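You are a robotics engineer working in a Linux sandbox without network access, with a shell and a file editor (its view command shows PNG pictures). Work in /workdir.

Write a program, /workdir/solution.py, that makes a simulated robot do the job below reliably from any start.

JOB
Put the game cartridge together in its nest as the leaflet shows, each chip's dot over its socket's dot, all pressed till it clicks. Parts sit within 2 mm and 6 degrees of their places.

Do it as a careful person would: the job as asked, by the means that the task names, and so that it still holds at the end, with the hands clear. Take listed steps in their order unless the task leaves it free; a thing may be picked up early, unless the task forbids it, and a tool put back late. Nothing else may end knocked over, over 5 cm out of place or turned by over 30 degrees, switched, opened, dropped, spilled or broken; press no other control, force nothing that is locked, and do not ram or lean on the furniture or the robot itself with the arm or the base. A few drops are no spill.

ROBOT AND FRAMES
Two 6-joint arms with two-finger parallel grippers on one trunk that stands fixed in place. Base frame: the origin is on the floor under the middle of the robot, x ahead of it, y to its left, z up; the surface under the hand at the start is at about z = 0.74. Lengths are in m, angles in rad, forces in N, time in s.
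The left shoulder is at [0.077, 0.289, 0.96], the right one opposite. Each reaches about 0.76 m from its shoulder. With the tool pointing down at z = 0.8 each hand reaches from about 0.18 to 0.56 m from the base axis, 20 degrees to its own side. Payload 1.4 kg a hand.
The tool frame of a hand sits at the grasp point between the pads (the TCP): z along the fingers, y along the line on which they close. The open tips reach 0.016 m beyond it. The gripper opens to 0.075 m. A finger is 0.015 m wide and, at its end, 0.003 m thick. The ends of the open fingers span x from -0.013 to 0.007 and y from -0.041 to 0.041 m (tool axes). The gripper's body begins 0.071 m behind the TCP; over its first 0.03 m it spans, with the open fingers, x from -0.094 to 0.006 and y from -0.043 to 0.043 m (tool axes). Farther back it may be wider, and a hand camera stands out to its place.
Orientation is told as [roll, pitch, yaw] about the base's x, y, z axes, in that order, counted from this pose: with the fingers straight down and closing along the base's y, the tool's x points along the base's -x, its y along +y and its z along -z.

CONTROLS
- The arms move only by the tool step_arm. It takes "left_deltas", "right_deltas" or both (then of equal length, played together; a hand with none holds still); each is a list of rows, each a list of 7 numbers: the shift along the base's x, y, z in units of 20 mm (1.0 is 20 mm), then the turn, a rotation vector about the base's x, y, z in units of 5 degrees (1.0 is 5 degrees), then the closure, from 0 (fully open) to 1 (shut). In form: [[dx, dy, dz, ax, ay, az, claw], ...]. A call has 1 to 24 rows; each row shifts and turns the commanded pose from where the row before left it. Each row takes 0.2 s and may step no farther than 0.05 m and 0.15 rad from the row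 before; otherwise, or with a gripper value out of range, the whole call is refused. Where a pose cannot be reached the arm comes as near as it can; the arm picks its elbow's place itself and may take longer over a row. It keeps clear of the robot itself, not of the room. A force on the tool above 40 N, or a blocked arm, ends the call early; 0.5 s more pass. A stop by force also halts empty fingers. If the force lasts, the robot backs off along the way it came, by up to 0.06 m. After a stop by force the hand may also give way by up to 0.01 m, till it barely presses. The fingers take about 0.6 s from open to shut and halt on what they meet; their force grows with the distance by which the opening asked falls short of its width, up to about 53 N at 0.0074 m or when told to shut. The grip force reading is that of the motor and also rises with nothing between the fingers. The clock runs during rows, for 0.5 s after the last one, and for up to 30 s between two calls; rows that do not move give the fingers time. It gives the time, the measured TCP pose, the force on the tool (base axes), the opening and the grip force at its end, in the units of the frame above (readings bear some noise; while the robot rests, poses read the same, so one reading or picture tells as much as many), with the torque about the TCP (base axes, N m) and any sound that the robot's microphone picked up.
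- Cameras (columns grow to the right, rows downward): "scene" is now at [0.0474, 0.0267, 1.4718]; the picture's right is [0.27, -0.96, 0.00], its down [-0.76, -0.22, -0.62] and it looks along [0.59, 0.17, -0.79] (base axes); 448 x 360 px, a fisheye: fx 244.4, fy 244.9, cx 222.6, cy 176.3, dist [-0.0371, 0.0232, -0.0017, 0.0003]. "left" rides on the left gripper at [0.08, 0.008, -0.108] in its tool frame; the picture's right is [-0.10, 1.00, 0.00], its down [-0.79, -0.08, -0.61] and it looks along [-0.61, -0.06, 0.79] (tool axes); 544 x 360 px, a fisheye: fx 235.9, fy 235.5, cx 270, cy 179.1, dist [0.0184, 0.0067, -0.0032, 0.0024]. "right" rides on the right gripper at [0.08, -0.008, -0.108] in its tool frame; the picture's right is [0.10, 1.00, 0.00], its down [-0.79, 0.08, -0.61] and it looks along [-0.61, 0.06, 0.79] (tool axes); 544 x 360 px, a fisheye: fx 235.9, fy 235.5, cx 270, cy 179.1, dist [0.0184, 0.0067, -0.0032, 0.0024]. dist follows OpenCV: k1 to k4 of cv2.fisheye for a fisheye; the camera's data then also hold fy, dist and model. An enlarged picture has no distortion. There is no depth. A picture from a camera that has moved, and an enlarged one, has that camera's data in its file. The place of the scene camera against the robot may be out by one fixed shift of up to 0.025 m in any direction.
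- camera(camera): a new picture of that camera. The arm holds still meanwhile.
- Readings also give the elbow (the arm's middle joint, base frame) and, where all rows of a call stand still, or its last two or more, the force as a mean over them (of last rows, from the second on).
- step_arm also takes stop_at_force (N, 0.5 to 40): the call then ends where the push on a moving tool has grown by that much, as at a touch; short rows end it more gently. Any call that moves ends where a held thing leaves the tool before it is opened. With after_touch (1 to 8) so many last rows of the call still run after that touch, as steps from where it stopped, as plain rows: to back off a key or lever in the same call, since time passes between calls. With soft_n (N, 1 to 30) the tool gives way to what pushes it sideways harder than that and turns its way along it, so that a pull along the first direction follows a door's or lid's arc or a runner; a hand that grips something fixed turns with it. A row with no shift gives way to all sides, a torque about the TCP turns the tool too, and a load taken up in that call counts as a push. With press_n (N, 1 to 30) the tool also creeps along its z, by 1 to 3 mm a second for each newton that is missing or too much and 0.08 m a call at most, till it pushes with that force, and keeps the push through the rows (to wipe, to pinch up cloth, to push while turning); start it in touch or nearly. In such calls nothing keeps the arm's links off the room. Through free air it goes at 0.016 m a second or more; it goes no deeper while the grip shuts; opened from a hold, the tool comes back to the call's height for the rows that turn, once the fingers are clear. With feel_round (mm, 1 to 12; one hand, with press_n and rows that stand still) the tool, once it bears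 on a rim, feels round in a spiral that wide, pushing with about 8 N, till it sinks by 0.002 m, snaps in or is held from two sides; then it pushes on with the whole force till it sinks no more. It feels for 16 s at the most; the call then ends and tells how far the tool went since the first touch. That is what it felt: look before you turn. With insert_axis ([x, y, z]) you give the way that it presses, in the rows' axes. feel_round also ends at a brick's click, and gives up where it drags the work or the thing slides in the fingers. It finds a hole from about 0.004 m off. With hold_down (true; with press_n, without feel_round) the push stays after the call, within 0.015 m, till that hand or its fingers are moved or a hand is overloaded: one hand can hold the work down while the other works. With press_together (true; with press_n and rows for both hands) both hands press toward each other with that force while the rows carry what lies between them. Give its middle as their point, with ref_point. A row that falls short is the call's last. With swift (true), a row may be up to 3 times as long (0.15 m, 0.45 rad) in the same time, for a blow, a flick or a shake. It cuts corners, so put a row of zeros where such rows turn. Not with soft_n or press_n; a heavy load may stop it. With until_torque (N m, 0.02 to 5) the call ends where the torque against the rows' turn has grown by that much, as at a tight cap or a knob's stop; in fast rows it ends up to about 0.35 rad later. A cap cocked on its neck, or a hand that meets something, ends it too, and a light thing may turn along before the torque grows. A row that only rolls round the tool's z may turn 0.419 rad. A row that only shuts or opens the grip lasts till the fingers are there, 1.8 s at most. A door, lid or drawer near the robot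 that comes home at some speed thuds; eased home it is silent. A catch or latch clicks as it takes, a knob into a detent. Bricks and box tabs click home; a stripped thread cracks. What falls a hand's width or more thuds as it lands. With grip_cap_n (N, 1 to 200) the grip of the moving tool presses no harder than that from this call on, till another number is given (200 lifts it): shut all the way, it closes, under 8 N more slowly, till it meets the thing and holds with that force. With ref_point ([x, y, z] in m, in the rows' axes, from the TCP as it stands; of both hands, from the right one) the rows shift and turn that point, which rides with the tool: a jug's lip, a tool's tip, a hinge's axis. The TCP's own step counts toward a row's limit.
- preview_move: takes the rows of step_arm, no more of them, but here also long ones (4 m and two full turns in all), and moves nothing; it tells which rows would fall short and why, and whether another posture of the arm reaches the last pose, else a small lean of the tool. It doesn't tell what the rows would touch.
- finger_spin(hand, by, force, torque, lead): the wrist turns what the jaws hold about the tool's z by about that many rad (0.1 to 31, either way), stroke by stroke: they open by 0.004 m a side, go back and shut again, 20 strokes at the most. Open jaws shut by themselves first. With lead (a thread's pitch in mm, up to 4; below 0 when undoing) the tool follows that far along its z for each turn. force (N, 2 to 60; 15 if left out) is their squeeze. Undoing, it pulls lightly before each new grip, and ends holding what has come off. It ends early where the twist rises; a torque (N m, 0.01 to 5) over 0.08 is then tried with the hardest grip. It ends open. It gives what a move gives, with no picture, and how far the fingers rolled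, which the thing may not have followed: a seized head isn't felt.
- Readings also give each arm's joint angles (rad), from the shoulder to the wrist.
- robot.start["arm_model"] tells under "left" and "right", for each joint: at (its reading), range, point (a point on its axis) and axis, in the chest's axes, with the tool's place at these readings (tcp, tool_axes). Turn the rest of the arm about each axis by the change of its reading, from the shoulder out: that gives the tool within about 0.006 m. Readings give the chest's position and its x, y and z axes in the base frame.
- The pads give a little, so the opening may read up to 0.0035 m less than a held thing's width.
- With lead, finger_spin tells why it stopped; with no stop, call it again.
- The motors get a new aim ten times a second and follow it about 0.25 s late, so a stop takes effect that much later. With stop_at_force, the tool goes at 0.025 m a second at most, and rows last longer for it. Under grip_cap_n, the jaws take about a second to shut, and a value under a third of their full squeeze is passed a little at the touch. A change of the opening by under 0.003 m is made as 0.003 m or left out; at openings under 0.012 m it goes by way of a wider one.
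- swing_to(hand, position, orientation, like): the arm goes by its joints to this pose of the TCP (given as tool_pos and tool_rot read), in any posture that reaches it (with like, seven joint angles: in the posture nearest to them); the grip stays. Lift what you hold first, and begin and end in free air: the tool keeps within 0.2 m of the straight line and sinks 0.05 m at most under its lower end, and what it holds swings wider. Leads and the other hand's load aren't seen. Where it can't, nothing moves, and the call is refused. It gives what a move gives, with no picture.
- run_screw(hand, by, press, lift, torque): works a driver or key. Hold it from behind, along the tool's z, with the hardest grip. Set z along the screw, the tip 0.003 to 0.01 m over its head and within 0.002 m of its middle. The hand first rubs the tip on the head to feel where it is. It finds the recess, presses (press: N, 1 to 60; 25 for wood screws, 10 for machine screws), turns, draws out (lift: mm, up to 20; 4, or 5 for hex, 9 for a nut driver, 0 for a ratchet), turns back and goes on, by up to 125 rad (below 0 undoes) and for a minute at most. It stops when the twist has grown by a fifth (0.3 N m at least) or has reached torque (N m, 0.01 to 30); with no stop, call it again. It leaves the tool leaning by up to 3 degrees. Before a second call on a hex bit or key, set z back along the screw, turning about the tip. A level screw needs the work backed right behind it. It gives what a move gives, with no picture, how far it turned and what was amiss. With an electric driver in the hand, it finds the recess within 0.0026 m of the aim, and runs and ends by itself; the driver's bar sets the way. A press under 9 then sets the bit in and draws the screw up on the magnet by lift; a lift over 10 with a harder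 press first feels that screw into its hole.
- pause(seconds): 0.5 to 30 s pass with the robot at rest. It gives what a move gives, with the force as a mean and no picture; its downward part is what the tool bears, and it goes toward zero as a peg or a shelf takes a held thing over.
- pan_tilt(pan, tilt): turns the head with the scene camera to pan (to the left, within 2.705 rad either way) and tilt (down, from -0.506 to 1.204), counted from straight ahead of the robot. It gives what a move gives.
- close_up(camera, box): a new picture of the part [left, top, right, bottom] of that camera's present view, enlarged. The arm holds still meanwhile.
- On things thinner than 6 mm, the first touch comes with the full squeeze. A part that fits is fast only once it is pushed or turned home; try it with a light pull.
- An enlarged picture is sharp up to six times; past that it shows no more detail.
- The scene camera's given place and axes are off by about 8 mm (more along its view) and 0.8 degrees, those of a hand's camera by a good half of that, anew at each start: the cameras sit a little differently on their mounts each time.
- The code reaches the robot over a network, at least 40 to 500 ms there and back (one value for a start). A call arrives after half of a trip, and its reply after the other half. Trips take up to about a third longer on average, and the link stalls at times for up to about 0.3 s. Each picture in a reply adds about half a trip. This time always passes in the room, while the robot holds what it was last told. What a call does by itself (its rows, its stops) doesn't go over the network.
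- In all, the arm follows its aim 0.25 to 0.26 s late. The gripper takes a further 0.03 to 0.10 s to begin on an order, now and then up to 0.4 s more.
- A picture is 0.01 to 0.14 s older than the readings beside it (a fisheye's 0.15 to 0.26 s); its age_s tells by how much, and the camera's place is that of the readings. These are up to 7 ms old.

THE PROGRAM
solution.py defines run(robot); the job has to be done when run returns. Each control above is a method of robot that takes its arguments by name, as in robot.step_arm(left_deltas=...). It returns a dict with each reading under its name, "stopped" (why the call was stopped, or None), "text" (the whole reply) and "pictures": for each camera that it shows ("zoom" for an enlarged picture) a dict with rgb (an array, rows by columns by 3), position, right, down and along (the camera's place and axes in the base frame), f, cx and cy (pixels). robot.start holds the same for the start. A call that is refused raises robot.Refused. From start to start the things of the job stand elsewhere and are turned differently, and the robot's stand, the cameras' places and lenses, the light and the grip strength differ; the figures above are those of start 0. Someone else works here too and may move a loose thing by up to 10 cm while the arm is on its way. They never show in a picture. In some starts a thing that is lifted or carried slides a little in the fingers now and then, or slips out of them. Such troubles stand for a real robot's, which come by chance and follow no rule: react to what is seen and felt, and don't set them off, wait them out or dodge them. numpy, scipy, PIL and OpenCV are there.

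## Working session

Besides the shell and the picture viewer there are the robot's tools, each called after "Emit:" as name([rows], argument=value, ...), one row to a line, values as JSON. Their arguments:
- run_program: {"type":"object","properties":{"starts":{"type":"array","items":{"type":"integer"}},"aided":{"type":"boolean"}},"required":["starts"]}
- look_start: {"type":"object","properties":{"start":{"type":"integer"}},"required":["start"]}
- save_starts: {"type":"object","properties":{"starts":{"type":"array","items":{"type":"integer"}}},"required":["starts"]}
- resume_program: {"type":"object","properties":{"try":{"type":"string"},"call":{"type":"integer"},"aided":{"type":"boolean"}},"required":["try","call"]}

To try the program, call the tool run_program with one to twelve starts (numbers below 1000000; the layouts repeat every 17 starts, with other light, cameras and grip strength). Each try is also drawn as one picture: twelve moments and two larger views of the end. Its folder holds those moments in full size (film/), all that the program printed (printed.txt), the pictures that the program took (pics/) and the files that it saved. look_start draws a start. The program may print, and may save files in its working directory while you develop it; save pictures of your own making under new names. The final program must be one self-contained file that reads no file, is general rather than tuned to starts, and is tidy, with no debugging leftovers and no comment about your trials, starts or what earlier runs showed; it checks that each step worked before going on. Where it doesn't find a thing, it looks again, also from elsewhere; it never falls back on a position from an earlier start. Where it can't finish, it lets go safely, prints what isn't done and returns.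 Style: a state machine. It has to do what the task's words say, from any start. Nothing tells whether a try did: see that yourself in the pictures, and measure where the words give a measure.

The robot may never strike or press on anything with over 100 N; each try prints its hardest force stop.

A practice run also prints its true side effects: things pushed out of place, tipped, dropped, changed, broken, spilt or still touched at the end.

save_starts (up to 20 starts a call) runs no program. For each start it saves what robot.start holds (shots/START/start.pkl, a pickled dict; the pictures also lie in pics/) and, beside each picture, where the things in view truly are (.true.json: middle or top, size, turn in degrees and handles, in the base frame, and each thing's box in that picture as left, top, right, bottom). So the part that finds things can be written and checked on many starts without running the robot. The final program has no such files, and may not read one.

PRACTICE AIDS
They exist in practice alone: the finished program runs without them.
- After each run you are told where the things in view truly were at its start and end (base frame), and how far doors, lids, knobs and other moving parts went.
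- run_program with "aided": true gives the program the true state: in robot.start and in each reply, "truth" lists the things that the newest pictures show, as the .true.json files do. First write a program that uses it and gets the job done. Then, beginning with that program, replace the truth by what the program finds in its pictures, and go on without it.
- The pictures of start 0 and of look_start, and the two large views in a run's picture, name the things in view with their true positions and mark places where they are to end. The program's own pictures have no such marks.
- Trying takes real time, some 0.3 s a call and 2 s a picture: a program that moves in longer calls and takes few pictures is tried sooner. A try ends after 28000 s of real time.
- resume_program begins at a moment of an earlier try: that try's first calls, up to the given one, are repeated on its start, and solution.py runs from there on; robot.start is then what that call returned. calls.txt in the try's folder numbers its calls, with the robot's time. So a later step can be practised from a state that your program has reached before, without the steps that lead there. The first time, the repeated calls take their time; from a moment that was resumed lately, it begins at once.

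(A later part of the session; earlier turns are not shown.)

View /workdir/v/b.png

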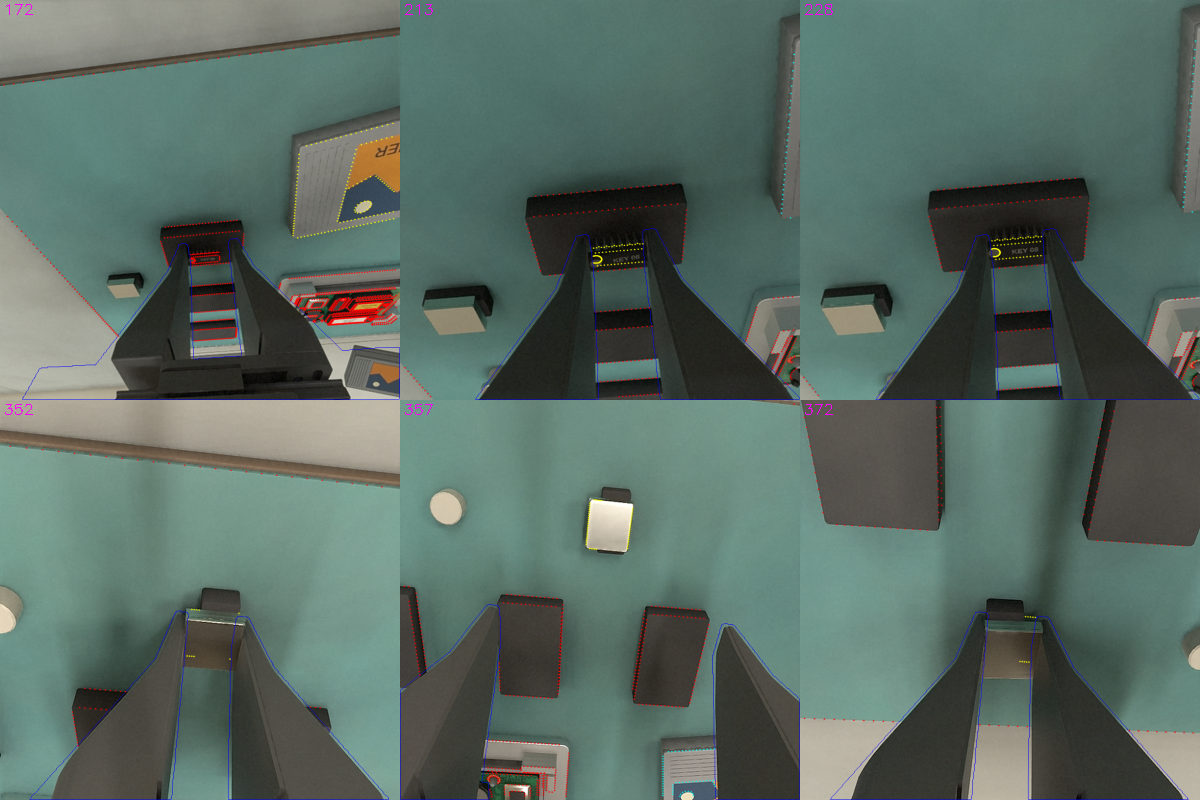

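```bash
cd /workdir; ls; wc -l src/*; cat src/a_geometry.py src/b_shapes.py
```

```text
allow.npy
an1.py
an10.py
an11.py
an12.py
an13.py
an14.py
an2.py
an3.py
an4.py
an5.py
an6.py
an7.py
an8.py
an9.py
ba.py
board.pkl
build.py
cl.py
col.py
core.py
crop.py
cum.py
dev.py
dv.py
e1.py
ed.py
exph.py
fingcam.pkl
fr.py
hold.py
kin0.py
lg.py
log.txt
m_board.py
m_fing.py
m_fing2.py
m_fing3.py
m_front.py
m_misc.py
m_nest.py
m_small.py
mat.py
mat2.py
mat3.py
mat4.py
mk.sh
mock.py
mont.py
nest.pkl
nud.py
off.py
pics
replay.py
rp.py
rr.py
runs
sh.py
shots
sm.py
small.pkl
sol012.py
sol013.py
sol019.py
sol022.py
solution.py
src
src013
src019
st.py
start0
t1.py
t2.py
t3.py
t4.py
v
x1.py
x2.py
x3.py
   83 src/a_geometry.py
  217 src/b_shapes.py
  171 src/c_vision.py
  307 src/d_arm.py
  330 src/e_bench.py
  199 src/f_plan.py
  283 src/g_skills.py
  207 src/h_job.py
 1797 total
"""Puts the game cartridge together in its nest.

Lengths are in mm and angles in rad unless a name says otherwise. Poses are 4 x 4
matrices in the tray's frame: its origin is on the mat under the middle of the nest,
x points to the leaflet and z up. A hand's pose is that of the middle of its fingertips.
"""
import itertools

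import cv2
import numpy as np

# ---------------------------------------------------------------- rigid geometry

DEG = np.pi / 180
DOWN = np.diag([-1.0, 1.0, -1.0])


def rotation(vector):
    return cv2.Rodrigues(np.array(vector, float))[0]


def rotation_vector(matrix):
    axis = np.array([matrix[2, 1] - matrix[1, 2], matrix[0, 2] - matrix[2, 0],
                     matrix[1, 0] - matrix[0, 1]]) / 2
    sine, cosine = np.linalg.norm(axis), (np.trace(matrix) - 1) / 2
    if cosine < -0.99:
        return cv2.Rodrigues(np.ascontiguousarray(matrix))[0].ravel()
    return axis if sine < 1e-9 else axis * np.arctan2(sine, cosine) / sine


def pose(point=(0, 0, 0), axes=np.eye(3)):
    result = np.eye(4)
    result[:3, :3], result[:3, 3] = axes, point
    return result


def level(x, y, z, yaw_deg=0.0):
    return pose((x, y, z), rotation((0, 0, yaw_deg * DEG)))


def hand_pose(point, yaw_deg, pitch_deg):
    """Fingers down; a positive pitch leans their tips away from the hand's camera."""
    return level(*point, yaw_deg) @ pose(axes=rotation((0, -pitch_deg * DEG, 0)) @ DOWN)


def inverse(frame):
    return pose(-frame[:3, :3].T @ frame[:3, 3], frame[:3, :3].T)


def carry(frame, points):
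    return np.asarray(points) @ frame[:3, :3].T + frame[:3, 3]


def raised(frame, height):
    return pose((0, 0, height)) @ frame


def twist(step, centre):
    """The motion that shifts by step[:3] and turns by step[3:] about the centre."""
    axes = rotation(step[3:])
    return pose(centre - axes @ centre + step[:3], axes)


def gap(goal, frame):
    """The shift and turn that take a frame to its goal."""
    return np.r_[goal[:3, 3] - frame[:3, 3], rotation_vector(goal[:3, :3] @ frame[:3, :3].T)]


def yaw_of(frame):
    return np.arctan2(-frame[0, 1], frame[1, 1]) / DEG


def tilt_of(frame):
    return np.arccos(np.clip(frame[2, 2], -1, 1)) / DEG


def spread(shift, turn_deg, axes=np.eye(3)):
    """The covariance of a pose, from its standard deviations along the given axes."""
    both = np.kron(np.eye(2), axes)
    deviations = np.r_[np.ones(3) * shift, np.ones(3) * turn_deg * DEG]
    return both @ np.diag(deviations ** 2) @ both.T


# ---------------------------------------------------------------- what the things look like

class Shape:
    """Points on a thing's visible edges, and boxes that fill its body.

    An edge's shade is 1 where its left side (the inside of an outline) is the brighter
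    one, -1 where it is the darker one and 0 where the light decides.
    """

    def __init__(self, spacing=1.5):
        self.spacing = spacing
        self.points, self.tangents = np.zeros((0, 3)), np.zeros((0, 3))
        self.shades, self.boxes = np.zeros(0), np.zeros((0, 2, 3))

    def add(self, points, tangents, shade):
        self.points = np.vstack([self.points, points])
        self.tangents = np.vstack([self.tangents, np.broadcast_to(tangents, points.shape)])
        self.shades = np.r_[self.shades, np.broadcast_to(shade, len(points))]

    def line(self, start, end, shade=0, margin=0.7):
        span = np.subtract(end, start, dtype=float)
        length = np.linalg.norm(span)
        count = max(1, round((length - 2 * margin) / self.spacing))
        along = margin + (length - 2 * margin) * (np.arange(count) + 0.5) / count
        self.add(start + np.outer(along, span / length), span / length, shade)

    def path(self, corners, z, shade=0, margin=0.7):
        for start, end in zip(corners, corners[1:]):
            self.line((*start, z), (*end, z), shade, margin)

    def rectangle(self, x, y, width, length, z, shade=0, margin=0.7):
        signs = (1, -1), (1, 1), (-1, 1), (-1, -1), (1, -1)
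        self.path([(x + a * width / 2, y + b * length / 2) for a, b in signs], z, shade, margin)

    def circle(self, x, y, radius, z, shade=0, least=14):
        count = max(least, round(2 * np.pi * radius / self.spacing))
        angle = np.arange(count) * 2 * np.pi / count
        cos, sin, zero = np.cos(angle), np.sin(angle), np.zeros(count)
        self.add(np.c_[x + radius * cos, y + radius * sin, z + zero], np.c_[-sin, cos, zero], shade)

    def box(self, x, y, width, length, bottom, top):
        corners = [(x - width / 2, y - length / 2, bottom), (x + width / 2, y + length / 2, top)]
        self.boxes = np.concatenate([self.boxes, [corners]])

    def include(self, other, frame=np.eye(4), chosen=slice(None)):
        self.add(carry(frame, other.points[chosen]), other.tangents[chosen] @ frame[:3, :3].T,
                 other.shades[chosen])
        return self


PEGS = (18, 34), (0, -40)


def back_shape():
    shape = Shape(2.0)
    shape.path([(-29, 50), (-29, -50), (29, -50), (29, 50)], 13.8)
    shape.path([(-26.5, 50), (-26.5, -47.5), (26.5, -47.5), (26.5, 50)], 13.8, -1)
    shape.line((26, 50, 8.1), (-26, 50, 8.1), -1)
    shape.box(0, -48.75, 58, 2.5, 5.75, 13.8)
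    for side in -1, 1:
        shape.box(side * 27.75, 0, 2.5, 100, 5.75, 13.8)
    for y, left, right in (34, -26, 13), (-3, -26, 26), (-40, -26, -5), (-40, 5, 26):
        shape.line((left, y - 1.57, 11.5), (right, y - 1.57, 11.5), 1)
        shape.line((right, y + 1.57, 11.5), (left, y + 1.57, 11.5), 1)
    for x, y in PEGS:
        shape.circle(x, y, 4.56, 11.5, 1)
        shape.box(x, y, 3.5, 3.5, 11.5, 16.5)
    return shape


def nest_shape():
    shape = Shape(2.0)
    shape.rectangle(0, 0, 85.7, 127.65, 5.75, 1, 5)
    shape.box(0, 0, 85, 127, 0, 5.75)
    top = [(31.5, 52.5), (31.5, 37.9), (36.07, 37.9), (36.07, 57.1), (16.9, 57.1), (16.9, 52.5), (31.5, 52.5)]
    for a, b in itertools.product((-1, 1), repeat=2):
        shape.path([(a * x, b * y) for x, y in top], 18.05, margin=0.5)
        shape.path([(a * 29.06, b * 37.9), (a * 29.06, b * 50.2), (a * 16.9, b * 50.2)], 15.8)
        shape.box(a * 33.78, b * 47.5, 4.57, 19.2, 5.75, 18.05)
        shape.box(a * 26.48, b * 54.8, 19.17, 4.6, 5.75, 18.05)
    return shape


PADS = (50, -125, 10.2), (-20, -125, 10.2), (-90, -125, 10.2)
BOARD_FOAM, CELL_POST, SHIELD_BLOCK = (35, 140, 12), (15, -190, 9), (-55, -190, 8)
MAT_HEIGHT, TABLE = 748.0, -8.0
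MAT_LOW, MAT_HIGH = np.array([-185, -240]), np.array([115, 240])
LEAFLET_FOOT, LEAFLET_LEAN = 120, 0.5


def tray_shape():
    """All that is fixed on the tray: the nest, the parts' holders and the job ticket."""
    shape = nest_shape()
    for x, y, top in PADS:
        shape.rectangle(x, y, 29.86, 51.93, 10, 0, 2)
        shape.rectangle(x, y, 29.86, 51.93, 0.2, -1, 2)
        shape.box(x, y, 29.7, 51.8, 0, top)
    for (x, y, top), size in (BOARD_FOAM, (30, 70)), (CELL_POST, (9, 9)), (SHIELD_BLOCK, (12, 26)):
        shape.box(x, y, *size, 0, top)
    shape.box(110, 190, 12, 80, 0, 46)
    return shape


def mat_shape(eye):
    """The mat's free edges. From outside, the tray's dark side shows beyond them."""
    shape = Shape(4.0)
    (near, right), (far, left) = MAT_LOW + 0.8, MAT_HIGH - 0.8
    for start, end, outside in (((far, left), (near, left), eye[1] > left), ((near, left), (near, right), eye[0] < near),
                                ((near, right), (far, right), eye[1] < right)):
        shape.path([start, end], 0, int(outside), 10)
    return shape


def board_shape():
    shape = Shape(2.0)
    shape.rectangle(0, 0, 50.6, 89.7, 1.6, 0, 2.5)
    shape.box(0, 0, 50.6, 89.7, 0, 1.6)
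    shape.line((-23.5, 38.57, 1.6), (23.5, 38.57, 1.6), 1)
    for x, y in PEGS:
        shape.circle(x, y, 3.81, 1.6)
        shape.circle(x, y, 2.76, 1.6, -1)
    for x, y, width, length in (13.5, 8, 20.09, 42.68), (-13.5, 13, 20.09, 32.54), (-13, -11.5, 22.36, 12.45):
        shape.rectangle(x, y, width, length, 6.07, 0, 2)
        shape.box(x, y, width, length, 1.6, 6.07)
    for side in -1, 1:
        shape.rectangle(13.5 + side * 7.62, 8, 1.64, 39.78, 6.07, -1, 0.6)
        shape.rectangle(-13.5 + side * 7.62, 13, 1.64, 29.6, 6.07, -1, 0.6)
        shape.rectangle(-13, -11.5 + side * 3.81, 19.46, 1.64, 6.07, -1, 0.6)
    for x, y in (13.5, 26.73), (-13.5, 26.65), (-21.56, -11.5):
        shape.circle(x, y, 1.88, 6.14, 1)
    shape.circle(13, -28, 11.62, 2.77)
    shape.rectangle(13, -28, 3.19, 12.18, 2.82, 1, 0.5)
    for a, b in itertools.product((-1, 1), repeat=2):
        shape.box(13 + a * 9, -28 + b * 9, 3.6, 3.6, 1.6, 6.1)
    shape.rectangle(-14, -30.5, 15.08, 17.07, 3.76, 0, 1.2)
    shape.box(-14, -30.5, 15.08, 17.07, 1.6, 3.76)
    shape.rectangle(-14, -30.5, 9.09, 9.09, 5.05, -1)
    shape.box(-14, -30.5, 9.09, 9.09, 1.6, 5.05)
    return shape


CHIP_HEIGHT = 7.3


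def chip_shape(width, length, pins, pin_reach, dot, label_length=None):
    """A chip standing on its pins, with its dot toward +y."""
    shape = Shape(1.2)
    shape.rectangle(0, 0, width, length, CHIP_HEIGHT)
    shape.box(0, 0, width, length, 3.5, CHIP_HEIGHT)
    shape.circle(0, dot, 1.88, CHIP_HEIGHT, 1, least=48)
    if label_length:
        shape.rectangle(0, -2.5, 11.13, label_length, CHIP_HEIGHT, 1)
    shoulder = CHIP_HEIGHT - 1.8
    for side, y in itertools.product((-1, 1), (np.arange(pins) - (pins - 1) / 2) * 2.54):
        shape.add(np.array([[side * pin_reach, y, shoulder]]), (0, side, 0), 1)
        for end in -1, 1:
            shape.add(np.array([[side * (pin_reach - 0.4), y + end * 0.775, shoulder]]), (-end, 0, 0), 1)
    return shape


def cell_shape():
    shape = Shape(0.8)
    shape.circle(0, 0, 9.7, 3.1)
    shape.box(0, 0, 18, 8, 0, 3.1)
    shape.box(0, 0, 8, 18, 0, 3.1)
    shape.box(0, 0, 13.6, 13.6, 0, 3.1)
    return shape


def shield_shape():
    shape = Shape(0.8)
    shape.rectangle(0, 0, 18.1, 20.05, 5.1, 0, 1.2)
    shape.box(0, 0, 18.1, 20.05, 0, 5.1)
    return shape


def front_shape():
    shape = Shape(2.0)
    shape.rectangle(0, 0, 58, 100, 12, 0, 2)
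    shape.box(0, 0, 58, 100, 0, 12)
    shape.rectangle(0, 7.9, 46.08, 66.2, 12)
    shape.circle(14.55, -13.35, 4.05, 12, 1)
    shape.path([(0, -25.2), (-5.5, -13.3), (9.3, 1.25), (-7.3, 17.2), (3.8, 27.8), (-9.1, 41)], 12, 1)
    return shape


FINGER_FRONT = 6.4
PAD_HALF_WIDTH, PAD_REACH = 7.2, 2.0


def finger_section(height):
    """A finger's back edge, inner face and outer face at this height above its tip."""
    return -6.44 - 0.842 * height, 0.03 * height - 0.16, max(2.8 + 0.173 * height, 0.412 * height - 3.62)


def finger_corners(side, opening, heights):
    corners = []
    for height in heights:
        back, inner, outer = finger_section(height)
        corners += [(x, side * (opening / 2 + y), -height)
                    for x, y in ((FINGER_FRONT, inner), (FINGER_FRONT, outer), (back, inner), (back, inner + 2.8))]
    return np.array(corners)


def fingers_shape(opening):
    """The outline of both fingers as their own camera sees it."""
    shape = Shape(0.7)
    for side in -1, 1:
        for low, high in (2, 26), (31, 50):
            shape.line(*finger_corners(side, opening, (low, high))[[1, 5]], side, 0)
        shape.line(*finger_corners(side, opening, (2, 35))[[2, 6]], -side, 0)
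        inner, end = side * (opening / 2 - 0.16), side * (opening / 2 + 1.9)
        shape.line((4.4, inner, -0.1), (-2.1, inner, -0.1), -side, 0)
        shape.add(np.array([(6.2, end + y, -0.1) for y in np.linspace(-0.3, 0.3, 6)]), (0, 1, 0), 1)
    return shape
```

```bash
cd /workdir; cat src/c_vision.py
```

```text
# ---------------------------------------------------------------- fitting shapes to pictures

def camera_pose(picture):
    left, _, right = np.linalg.svd(np.c_[picture["right"], picture["down"], picture["along"]])
    return pose(1000 * np.array(picture["position"]), left @ right)


def slopes(image, blur):
    smooth = cv2.GaussianBlur(image.astype(np.float32), (0, 0), blur)
    return cv2.Sobel(smooth, -1, 1, 0) / 8, cv2.Sobel(smooth, -1, 0, 1) / 8


def sample(image, pixels, method=cv2.INTER_LINEAR):
    return cv2.remap(image, pixels.astype(np.float32), None, method, borderMode=cv2.BORDER_REPLICATE)


class Fit:
    """The motion that lays a shape on a picture, and how well it then agrees with it."""

    def __init__(self, motion, information, matched, seen):
        self.motion, self.information, self.matched, self.seen = motion, information, matched, seen
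        self.quality = matched / max(seen, 20)


class View:
    """An enlarged picture, with the pose of its camera."""

    DIRECTIONS = 16

    def __init__(self, picture, camera):
        self.rgb, self.camera = picture["rgb"], camera
        self.focal, self.middle = picture["f"], np.array([picture["cx"], picture["cy"]])
        self.registered = False
        self.covered = np.zeros(self.rgb.shape[:2], np.uint8)
        self.slopes = {blur: slopes(self.rgb, blur) for blur in (1.0, 1.6)}

    def project(self, points):
        local = (points - self.camera[:3, 3]) @ self.camera[:3, :3]
        return local[..., :2] / np.maximum(local[..., 2:], 1) * self.focal + self.middle

    def cover(self, corners, margin=3):
        """Leaves out the part of the picture that a convex body hides."""
        hull = cv2.convexHull(np.round(self.project(corners)).astype(np.int32))
        cv2.fillConvexPoly(self.covered, hull, 1)
        cv2.polylines(self.covered, [hull], True, 1, 2 * margin)

    def clear(self, pixels):
        size = np.array(self.rgb.shape[1::-1])
        held = np.clip(pixels, 0, size - 1).astype(int)
        inside = ((pixels > 4) & (pixels < size - 5)).all(-1)
        return inside & (self.covered[held[..., 1], held[..., 0]] == 0)

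    def unhidden(self, shape, frame, solids):
        """The edges of a shape that none of the solids, (shape, pose) pairs, hides."""
        points = carry(frame, shape.points)
        seen = np.ones(len(points), bool)
        for solid, place in solids:
            starts = carry(inverse(place), points)[:, None]
            rays = carry(inverse(place), self.camera[:3, 3]) - starts + 1e-9
            low, high = (solid.boxes[:, 0] + 0.1 - starts) / rays, (solid.boxes[:, 1] - 0.1 - starts) / rays
            enter, leave = np.minimum(low, high).max(2), np.maximum(low, high).min(2)
            seen &= ~(leave > np.maximum(enter, 0) + 1e-3).any(1)
        return Shape().include(shape, frame, seen)

    def find_edges(self, points, tangents, shades, reach):
        """For each point, the picture's edge nearest to it, sought across its direction."""
        pixels = self.project(points)
        along = self.project(points + 0.1 * tangents) - pixels
        normals = np.c_[along[:, 1], -along[:, 0]] / (np.linalg.norm(along, axis=1)[:, None] + 1e-9)
        offsets = np.arange(-reach - 1, reach + 1.01, 0.5)
        grid = pixels[:, None] + offsets[:, None] * normals[:, None]
        dx, dy = (sample(s, grid, cv2.INTER_CUBIC) for s in self.slopes[1.0 if reach < 6 else 1.6])
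        nx, ny = normals[:, None, :1], normals[:, None, 1:]
        across, askew = dx * nx + dy * ny, dx * ny - dy * nx
        strength = np.sqrt((across ** 2).mean(2))
        before, here, after = strength[:, :-2], strength[:, 1:-1], strength[:, 2:]
        fitting = (across.sum(2) * shades[:, None] >= 0) & (strength > 1.5 * np.sqrt((askew ** 2).mean(2)))
        peaks = (here >= before) & (here > after) & (here > 1.2) & fitting[:, 1:-1]
        merit = peaks * np.sqrt(here) * np.exp(-0.5 * (offsets[1:-1] / (0.6 * reach)) ** 2)
        best = np.arange(len(points)), merit.argmax(1)
        bend = before[best] - 2 * here[best] + after[best] - 1e-9
        offset = offsets[1:-1][best[1]] + np.clip(0.25 * (before[best] - after[best]) / bend, -0.5, 0.5)
        found = pixels + offset[:, None] * normals
        seen = self.clear(pixels)
        weights = here[best] / (here[best] + 4) * (merit[best] > 0) * seen * self.clear(found)
        return found, normals, weights, seen

    def fit(self, edges, centre, doubt, guess=np.eye(4), reaches=(7, 5, 4, 3, 2, 2)):
        """Moves the edges about the centre, within the doubt (a covariance), onto the picture's."""
        if len(edges.points) < 10:
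            return Fit(guess, np.zeros((6, 6)), 0, 0)
        prior, motion, axes = np.linalg.inv(doubt), guess, self.camera[:3, :3]
        for reach in reaches:
            found, normals, weights, seen = self.find_edges(
                carry(motion, edges.points), edges.tangents @ motion[:3, :3].T, edges.shades, reach)
            for _ in range(3):
                points, pivot = carry(motion, edges.points), carry(motion, centre)
                local = (points - self.camera[:3, 3]) @ axes
                depth = np.maximum(local[:, 2:], 1)
                errors = ((self.project(points) - found) * normals).sum(1)
                push = np.c_[normals, -(normals * local[:, :2] / depth).sum(1)] * self.focal / depth @ axes.T
                jacobian = np.c_[push, np.cross(points - pivot, push)]
                trust = weights / (1 + (errors / (0.3 * reach)) ** 2)
                information = jacobian.T @ (jacobian * trust[:, None])
                moved = np.r_[pivot - centre, rotation_vector(motion[:3, :3])]
                step = np.linalg.solve(information + prior, -jacobian.T @ (trust * errors) - prior @ moved)
                motion = twist(step, pivot) @ motion
        return Fit(motion, information, int(((np.abs(errors) < 1) & (weights > 0)).sum()), int(seen.sum()))

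    def edge_maps(self, corner, cells, cell):
        """Seen from above on the corner's level: the strength of edges, by direction and shade."""
        rows, columns = np.mgrid[0:cells[0], 0:cells[1]]
        pixels = self.project(corner + cell * np.dstack([rows, columns, 0 * rows]))
        footprint = cell * self.focal / np.linalg.norm(corner - self.camera[:3, 3])
        dy, dx = slopes(sample(cv2.GaussianBlur(self.rgb, (0, 0), 0.35 * footprint), pixels), 0.8)
        total = (dx ** 2 + dy ** 2).mean(2) + 1
        clear, widen, maps = self.clear(pixels), np.ones((3, 3), np.uint8), {}
        half = self.DIRECTIONS // 2
        for k in range(half):
            across = dx * np.float32(np.cos(k * np.pi / half)) + dy * np.float32(np.sin(k * np.pi / half))
            power = (across ** 2).mean(2)
            strength = np.sqrt(power) / (np.sqrt(power) + 4) * (power / total) ** 3
            rising = across.sum(2) > 0
            for keys, keep in ((((k, 0), (k + half, 0)), 1), (((k, 1), (k + half, -1)), rising),
                               (((k, -1), (k + half, 1)), ~rising)):
                layer = (strength * keep).astype(np.float32)
                layer = 0.5 * (layer + cv2.dilate(layer, widen))
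                layer = (layer - 0.7 * cv2.blur(layer, (11, 11))) * clear
                maps.update(dict.fromkeys(keys, layer))
        return maps

    def search(self, edges, guesses, reach, cell, count=3):
        """The best few of the guesses (motions of the edges), each also shifted level by up to reach."""
        if len(edges.points) < 10:
            return []
        chosen = np.linspace(0, len(edges.points) - 1, min(len(edges.points), 160)).astype(int)
        eye, plane = self.camera[:3, 3], np.median(edges.points[:, 2])

        def flatten(points):
            return (eye + (points - eye) * (plane - eye[2]) / (points[..., 2:] - eye[2]))[..., :2]

        points = np.array([carry(guess, edges.points[chosen]) for guess in guesses])
        tangents = np.array([edges.tangents[chosen] @ guess[:3, :3].T for guess in guesses])
        flat = flatten(points)
        along = flatten(points + 0.1 * tangents) - flat
        bins = np.round(np.arctan2(along[..., 0], -along[..., 1]) * self.DIRECTIONS / (2 * np.pi))
        bins = bins.astype(int) % self.DIRECTIONS
        steps = np.ceil(np.ones(2) * reach / cell).astype(int)
        origin = flat.min((0, 1))
        starts = np.round((flat - origin) / cell).astype(int)
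        size = 2 * steps + 1
        maps = self.edge_maps(np.r_[origin - steps * cell, plane], starts.max((0, 1)) + size, cell)
        ranked = []
        for guess, corners, directions, places in zip(guesses, starts, bins, points):
            score = np.zeros(size, np.float32)
            for (i, j), direction, shade in zip(corners, directions, edges.shades[chosen]):
                score += maps[direction, shade][i:i + size[0], j:j + size[1]]
            for _ in range(2):
                peak = np.array(np.unravel_index(score.argmax(), size))
                shift = np.r_[(peak - steps) * cell, 0]
                ranked.append((score.max(), pose(shift) @ guess, places + shift))
                cv2.circle(score, (int(peak[1]), int(peak[0])), 4, -1e3, -1)
        best = []
        for _, motion, places in sorted(ranked, key=lambda entry: -entry[0]):
            if all(np.linalg.norm(places - other, axis=1).mean() > 3 * cell for _, other in best):
                best.append((motion, places))
                if len(best) == count:
                    break
        return [motion for motion, _ in best]
```

```bash
cd /workdir; cat src/d_arm.py
```

```text
# ---------------------------------------------------------------- the arms

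JOINTS = [0, 1, 3, 4, 5, 6]
WRIST = np.arange(6) >= 3
TCP_TO_TIPS = pose((0, 0, 16))
FULL_OPENING = 75.0
ROW_SHIFT, ROW_TURN, ROWS_PER_CALL = 45.0, 0.14, 24


class Chain:
    """An arm's kinematics in the robot's base frame, for many postures at once."""

    def __init__(self, start, side):
        model, chest = start["arm_model"][side], np.array(start["chest position"])
        self.zero = np.array(model["at"])[JOINTS]
        self.pivots = 1000 * (np.array(model["point"])[JOINTS] + chest)
        axes = np.array(model["axis"])[JOINTS]
        self.axes = axes / np.linalg.norm(axes, axis=1)[:, None]
        left, _, right = np.linalg.svd(np.array(model["tool_axes"]).T)
        self.tips = pose(1000 * (np.array(model["tcp"]) + chest), left @ right) @ TCP_TO_TIPS
        self.low, self.high = np.array(model["range"])[JOINTS].T + [[0.03], [-0.03]]
        self.low[2] = 0.36  # keeps the elbow bent
        self.high[0] = 1.12  # keeps the elbow off the trunk

    def forward(self, angles):
        """The fingertips' poses and their Jacobians."""
        angles = np.asarray(angles)
        frame = np.broadcast_to(np.eye(4), angles.shape[:-1] + (4, 4))
        axes, pivots = [], []
        for k, (axis, pivot) in enumerate(zip(self.axes, self.pivots)):
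            axes.append(frame[..., :3, :3] @ axis)
            pivots.append(frame[..., :3, :3] @ pivot + frame[..., :3, 3])
            spin = np.zeros((4, 4))
            spin[:3, :3], spin[:3, 3] = np.cross(np.eye(3), axis), np.cross(pivot, axis)
            angle = (angles[..., k] - self.zero[k])[..., None, None]
            frame = frame @ (np.eye(4) + np.sin(angle) * spin + (1 - np.cos(angle)) * spin @ spin)
        frame = frame @ self.tips
        axes, pivots = np.stack(axes, -2), np.stack(pivots, -2)
        columns = np.concatenate([np.cross(axes, frame[..., None, :3, 3] - pivots), axes], -1)
        return frame, np.swapaxes(columns, -1, -2)

    def first_guess(self, goals):
        def bearing(vectors):
            return np.arctan2(vectors[..., 1], vectors[..., 0])

        def wrapped(angle):
            return (angle + np.pi) % (2 * np.pi) - np.pi

        upright = np.array([0, 0.7, 1.4, 0.9, np.pi / 2, 0])
        frame, jacobian = self.forward(upright)
        swing = wrapped(bearing(goals[:, :3, 3] - self.pivots[0]) - bearing(frame[:3, 3] - self.pivots[0]))
        roll = wrapped(bearing(goals[:, :3, 1]) - bearing(frame[:3, 1]) - swing)
        angles = np.tile(upright, (len(goals), 1))
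        angles[:, 0], angles[:, 5] = swing * jacobian[5, 0], roll * jacobian[5, 5]
        return angles

    def solve(self, goals, offsets, angles=None):
        """Joint readings for the goals, given the joints' offsets, and whether each is reached."""
        angles = self.first_guess(goals) if angles is None else angles
        scale = np.array([1, 1, 1, 200, 200, 200])
        for _ in range(25):
            frames, jacobians = self.forward(angles + offsets)
            turn = np.cross(frames[:, :3, :3], goals[:, :3, :3], axis=1).sum(2) / 2
            errors = np.c_[goals[:, :3, 3] - frames[:, :3, 3], turn] * scale
            if np.abs(errors).max() < 0.01:
                break
            transposed = np.swapaxes(jacobians, 1, 2) * scale
            normal = transposed @ np.swapaxes(transposed, 1, 2) + 20 * np.eye(6)
            steps = np.linalg.solve(normal, transposed @ errors[..., None])[..., 0]
            steps /= np.maximum(1, np.abs(steps).max(1, keepdims=True) / 0.4)
            angles = np.clip(angles + steps, self.low, self.high)
        return angles, np.abs(errors).max(1) < 0.5


def by_sense(table, way):
    return np.where(way > 0, table[1], table[0])


class Arm:
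    """One arm: where its fingertips truly are, and how to move its soft, sticky joints.

    A Kalman filter holds the errors of the six joint readings and of the base's place
    on the tray (x, y, z, yaw); every picture of known things corrects them.
    """

    # Per joint; where there are two rows, the first is for turning backward.
    USUAL_LAG = np.array([[-7, -26, -11, -14, -11, -11], [7, 17, 9, 7, 11, 10]]) / 1000
    BREAKAWAY = np.array([[0, -15, 0, 0, 0, 0], [0, 5, 0, 0, 0, 0]]) / 1000
    LEAST_STEP = np.array([[4, 25, 7, 7, 4.5, 6], [4, 13, 7, 7, 4.5, 6]]) / 1000
    STEP_SCATTER = np.array([[1.5, 7, 3.5, 3, 2, 2], [1.5, 3.5, 3.5, 3, 2, 2]]) / 1000
    LAG_SCATTER = np.array([3, 6, 6, 5, 3, 3]) / 1000
    STIFFNESS = np.array([80, 80, 80, 40, 10, 10]) * 1000

    def __init__(self, robot, side):
        self.robot, self.side, self.chain = robot, side, Chain(robot.start, side)
        self.read(robot.start)
        self.aim, self.aim_doubt = self.angles, spread(3, 0.7)
        self.closure = 0.0
        self.lag = self.USUAL_LAG.copy()
        self.base = pose((0, 0, -MAT_HEIGHT))
        self.errors = np.zeros(10)
        self.doubt = np.diag(np.r_[0.015, 0.02, 0.02, 0.04, 0.04, 0.04, 20, 20, 8, 0.02] ** 2)
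        self.seen_at = self.angles
        self.camera = None
        self.emptied = False
        self.snaps = self.pops = 0

    def read(self, reading):
        """The tool's pose is read more finely than the joints, so it refines their angles."""
        roll, pitch, yaw = np.diag(reading[self.side + "_tool_rot"])
        tool = pose(1000 * np.array(reading[self.side + "_tool_pos"]),
                    rotation(yaw) @ rotation(pitch) @ rotation(roll) @ DOWN)
        coarse = np.array(reading[self.side + "_joint angles"])[JOINTS]
        frame, jacobian = self.chain.forward(coarse)
        self.reading = reading
        self.angles = coarse + np.linalg.lstsq(jacobian, gap(tool @ TCP_TO_TIPS, frame), rcond=1e-4)[0]

    @property
    def opening(self):
        return 1000 * self.reading[self.side + "_gripper_width"]

    def footing(self):
        return pose(self.errors[6:9], rotation((0, 0, self.errors[9]))) @ self.base

    def tips_and_jacobian(self):
        frame, jacobian = self.chain.forward(self.angles + self.errors[:6])
        footing = self.footing()
        return footing @ frame, np.kron(np.eye(2), footing[:3, :3]) @ jacobian

    @property
    def tips(self):
        return self.tips_and_jacobian()[0]

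    def solve(self, goals, angles=None):
        return self.chain.solve(inverse(self.footing()) @ np.array(goals), self.errors[:6], angles)

    # The filter

    def sensitivity(self):
        tips, jacobian = self.tips_and_jacobian()
        swing = np.r_[np.cross((0, 0, 1), tips[:3, 3] - self.errors[6:9]), 0, 0, 1]
        return np.c_[jacobian, np.eye(6)[:, :3], swing]

    def expect(self):
        """The covariance of the fingertips' pose, grown by the way since the last picture."""
        way = np.abs(self.angles - self.seen_at)
        self.seen_at = self.angles
        self.doubt[:6, :6] += np.diag(0.0017 ** 2 + (0.008 * way) ** 2 + (0.005 * np.linalg.norm(way)) ** 2)
        sensitivity = self.sensitivity()
        return sensitivity @ self.doubt @ sensitivity.T

    def correct(self, tips, information):
        sensitivity = self.sensitivity()
        shared = self.doubt @ sensitivity.T
        expected = sensitivity @ shared
        for _ in range(3):
            self.errors += shared @ np.linalg.solve(expected, gap(tips, self.tips))
        self.doubt -= shared @ np.linalg.solve(np.eye(6) + information @ expected, information) @ shared.T
        self.doubt = (self.doubt + self.doubt.T) / 2

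    # Motion

    def send(self, rows, **options):
        self.read(self.robot.step_arm(**{self.side + "_deltas": np.array(rows).tolist()}, **options))
        heard = " ".join(line for line in self.reading["text"].splitlines() if line.startswith("heard"))
        self.snaps += heard.count("snap") + heard.count("click")
        self.pops += heard.count("pop")
        self.emptied |= "left the tool" in (self.reading["stopped"] or "")

    def play(self, aims, rest=1, **options):
        """Leads the joints' aims through the given postures, a row or more for each."""
        rows = []
        for aim in list(aims) + [aims[-1]] * rest:
            for count in itertools.count(1):
                frames = self.chain.forward(np.linspace(self.aim, aim, count + 1))[0] @ inverse(TCP_TO_TIPS)
                steps = np.array([gap(after, before) for before, after in zip(frames, frames[1:])])
                if (np.linalg.norm(steps.reshape(-1, 2, 3), axis=2) < (ROW_SHIFT, ROW_TURN)).all():
                    break
            rows += [np.r_[step[:3] / 20, step[3:] / (5 * DEG), self.closure] for step in steps]
            self.aim = aim
        for first in range(0, len(rows), ROWS_PER_CALL):
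            self.send(rows[first:first + ROWS_PER_CALL], **options)
            if self.reading["stopped"] or "out of reach" in self.reading["text"]:
                self.aim, self.aim_doubt, self.lag = self.angles, spread(8, 1.5), self.USUAL_LAG.copy()
                return False
        return True

    def follow(self, postures, free=True):
        """Takes the joints through the postures, leading each by what friction holds it back.

        A longer way begins with a row that only takes up this slack, so that all joints start together.
        """
        origin = self.angles
        way = np.diff(np.vstack([origin, postures]), axis=0)
        turning = np.abs(way) > 1e-4
        aims = postures + np.where(turning, by_sense(self.lag, way), self.lag.mean(0))
        if len(aims) > 1:
            aims[0] += by_sense(self.BREAKAWAY, way[0]) * (way.sum(0) * np.sign(way[0]) > 0.012)
            aims = np.vstack([aims[0] - way[0], aims])
        done = self.play(aims)
        if done and free:
            self.learn_lag(self.angles - origin, way[-1] * turning[-1], way.sum(0))
        return done

    def learn_aim(self, turned, last_way):
        """The motors' true aim is not told. The joints that turned show it by how far they trail."""
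        frame, jacobian = self.chain.forward(self.angles)
        effect = np.linalg.pinv(jacobian)
        effect[:, 3:] = effect[:, 3:] @ frame[:3, :3]
        shared = self.aim_doubt @ effect[turned].T
        gain = shared @ np.linalg.inv(effect[turned] @ shared + np.diag(self.LAG_SCATTER[turned] ** 2))
        surprise = self.aim - self.angles - by_sense(self.lag, last_way)
        self.aim = self.aim - effect @ gain @ surprise[turned]
        self.aim_doubt += spread(0.05, 0.01) - gain @ shared.T

    def learn_lag(self, moved, last_way, whole_way):
        self.learn_aim((np.abs(moved) > 0.006) & (moved * last_way > 0), last_way)
        for joint in np.flatnonzero(last_way):
            sense = int(last_way[joint] > 0)
            if abs(moved[joint]) > 0.003:
                surprise = np.clip((self.aim - self.angles)[joint] - self.lag[sense, joint], -0.015, 0.015)
                self.lag[:, joint] += 0.1 * surprise
                self.lag[sense, joint] += 0.2 * surprise
            elif abs(whole_way[joint]) > 0.99 * self.LEAST_STEP[sense, joint]:
                self.lag[:, joint] += 0.1 * self.USUAL_LAG[sense, joint]
                self.lag[sense, joint] += 0.2 * self.USUAL_LAG[sense, joint]
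        self.lag = np.clip(self.lag, self.USUAL_LAG - 0.018, self.USUAL_LAG + 0.018)

    def way_to(self, goal, end, speed):
        """Postures up to the end: along a straight line, or, for a swing, at its height."""
        start, origin = self.angles, self.tips
        way = gap(goal, origin)
        count = int(np.ceil(max(1, np.linalg.norm(way[:3]) / (0.2 * speed), 1.25 * np.abs(end - start).max() / ROW_TURN)))
        shares = np.r_[np.arange(1, count), count - 0.25, count][:, None] / count
        postures, line = start + shares * (end - start), origin[:3, 3] + shares * way[:3]
        frames = self.footing() @ self.chain.forward(postures + self.errors[:6])[0]
        frames[:, :3, 3] = line
        straight, reached = self.solve(frames, postures)
        if reached.all() and np.linalg.norm(way[3:]) < 0.3:
            return straight
        lifting = np.array([0, 1, 0, -1, 0, 0])
        for _ in range(3):
            frames, jacobians = self.chain.forward(postures + self.errors[:6])
            short = line[:, 2] - (self.footing() @ frames)[:, 2, 3]
            postures = postures + np.outer(short / (jacobians[:, 2] @ lifting), lifting)
        return np.clip(postures, self.chain.low, self.chain.high)

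    def move(self, goal, speed=150, free=True):
        """Tells whether the hand got to the goal. If it is stopped, it goes back the way it came."""
        (end,), (reached,) = self.solve([goal])
        if not reached:
            return False
        postures = np.vstack([self.angles, self.way_to(goal, end, speed)])
        if self.follow(postures[1:], free):
            return True
        if not self.emptied:
            self.follow(postures[np.abs(postures - self.angles).sum(1).argmin()::-1])
        return False

    def best_step(self, wanted, tolerance):
        """The joints' step that best makes a small shift and turn, and the scaled error that it leaves.

        A sticky joint makes no step below its least one, but for the wrist's, which overshoot and come back.
        """
        weighted, target = tolerance @ self.tips_and_jacobian()[1], tolerance @ wanted
        best_cost, best = np.inf, None
        for chosen in list(itertools.product((False, True), repeat=6))[1:]:
            moving, step = np.array(chosen), np.zeros(6)
            step[moving] = np.linalg.lstsq(weighted[:, moving], target, rcond=None)[0]
            step = np.sign(step) * np.maximum(np.abs(step), by_sense(self.LEAST_STEP, step)) * ~WRIST
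            step[moving & WRIST] = np.linalg.lstsq(weighted[:, moving & WRIST], target - weighted @ step, rcond=None)[0]
            scatter = weighted * by_sense(self.STEP_SCATTER, step) * moving
            cost = ((weighted @ step - target) ** 2).sum() + (scatter ** 2).sum()
            if cost < best_cost:
                best_cost, best = cost, step
        return best, np.linalg.norm(weighted @ best - target)

    def nudge(self, step):
        goal = np.clip(self.angles + step, self.chain.low, self.chain.high)
        least = by_sense(self.LEAST_STEP, step)
        overshoot = (step + 1.5 * np.sign(step) * least) * (np.abs(step) < least)
        if overshoot.any() and not self.follow((self.angles + overshoot)[None]):
            return False
        return self.follow(np.where(step, goal, self.angles)[None])

    def slant(self):
        """How the fingertips shift and turn for each mm that the shoulder alone lifts them."""
        column = self.tips_and_jacobian()[1][:, 1]
        return column / column[2]

    def sink(self, depth):
        """Down by the shoulder alone, which lets no other joint's friction spoil the way."""
        step = np.eye(6)[1] * -depth / self.tips_and_jacobian()[1][2, 1]
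        first = self.angles + np.where(step > 0, self.lag[1], self.lag.mean(0))
        return self.play([first + share * step for share in (0.4, 0.6, 0.8, 1)])

    def push(self, force):
        """Bears straight down, by the joints' stiffness, with about this force (N)."""
        jacobian = self.tips_and_jacobian()[1]
        self.doubt[:6, :6] += np.eye(6) * (0.0001 * force) ** 2
        return self.play([self.angles + self.lag.mean(0) - force * jacobian[2] / self.STIFFNESS], 2)

    def set_opening(self, opening, **options):
        self.closure = float(np.clip(1 - opening / FULL_OPENING, 0, 1))
        self.play([self.aim], **options)
```

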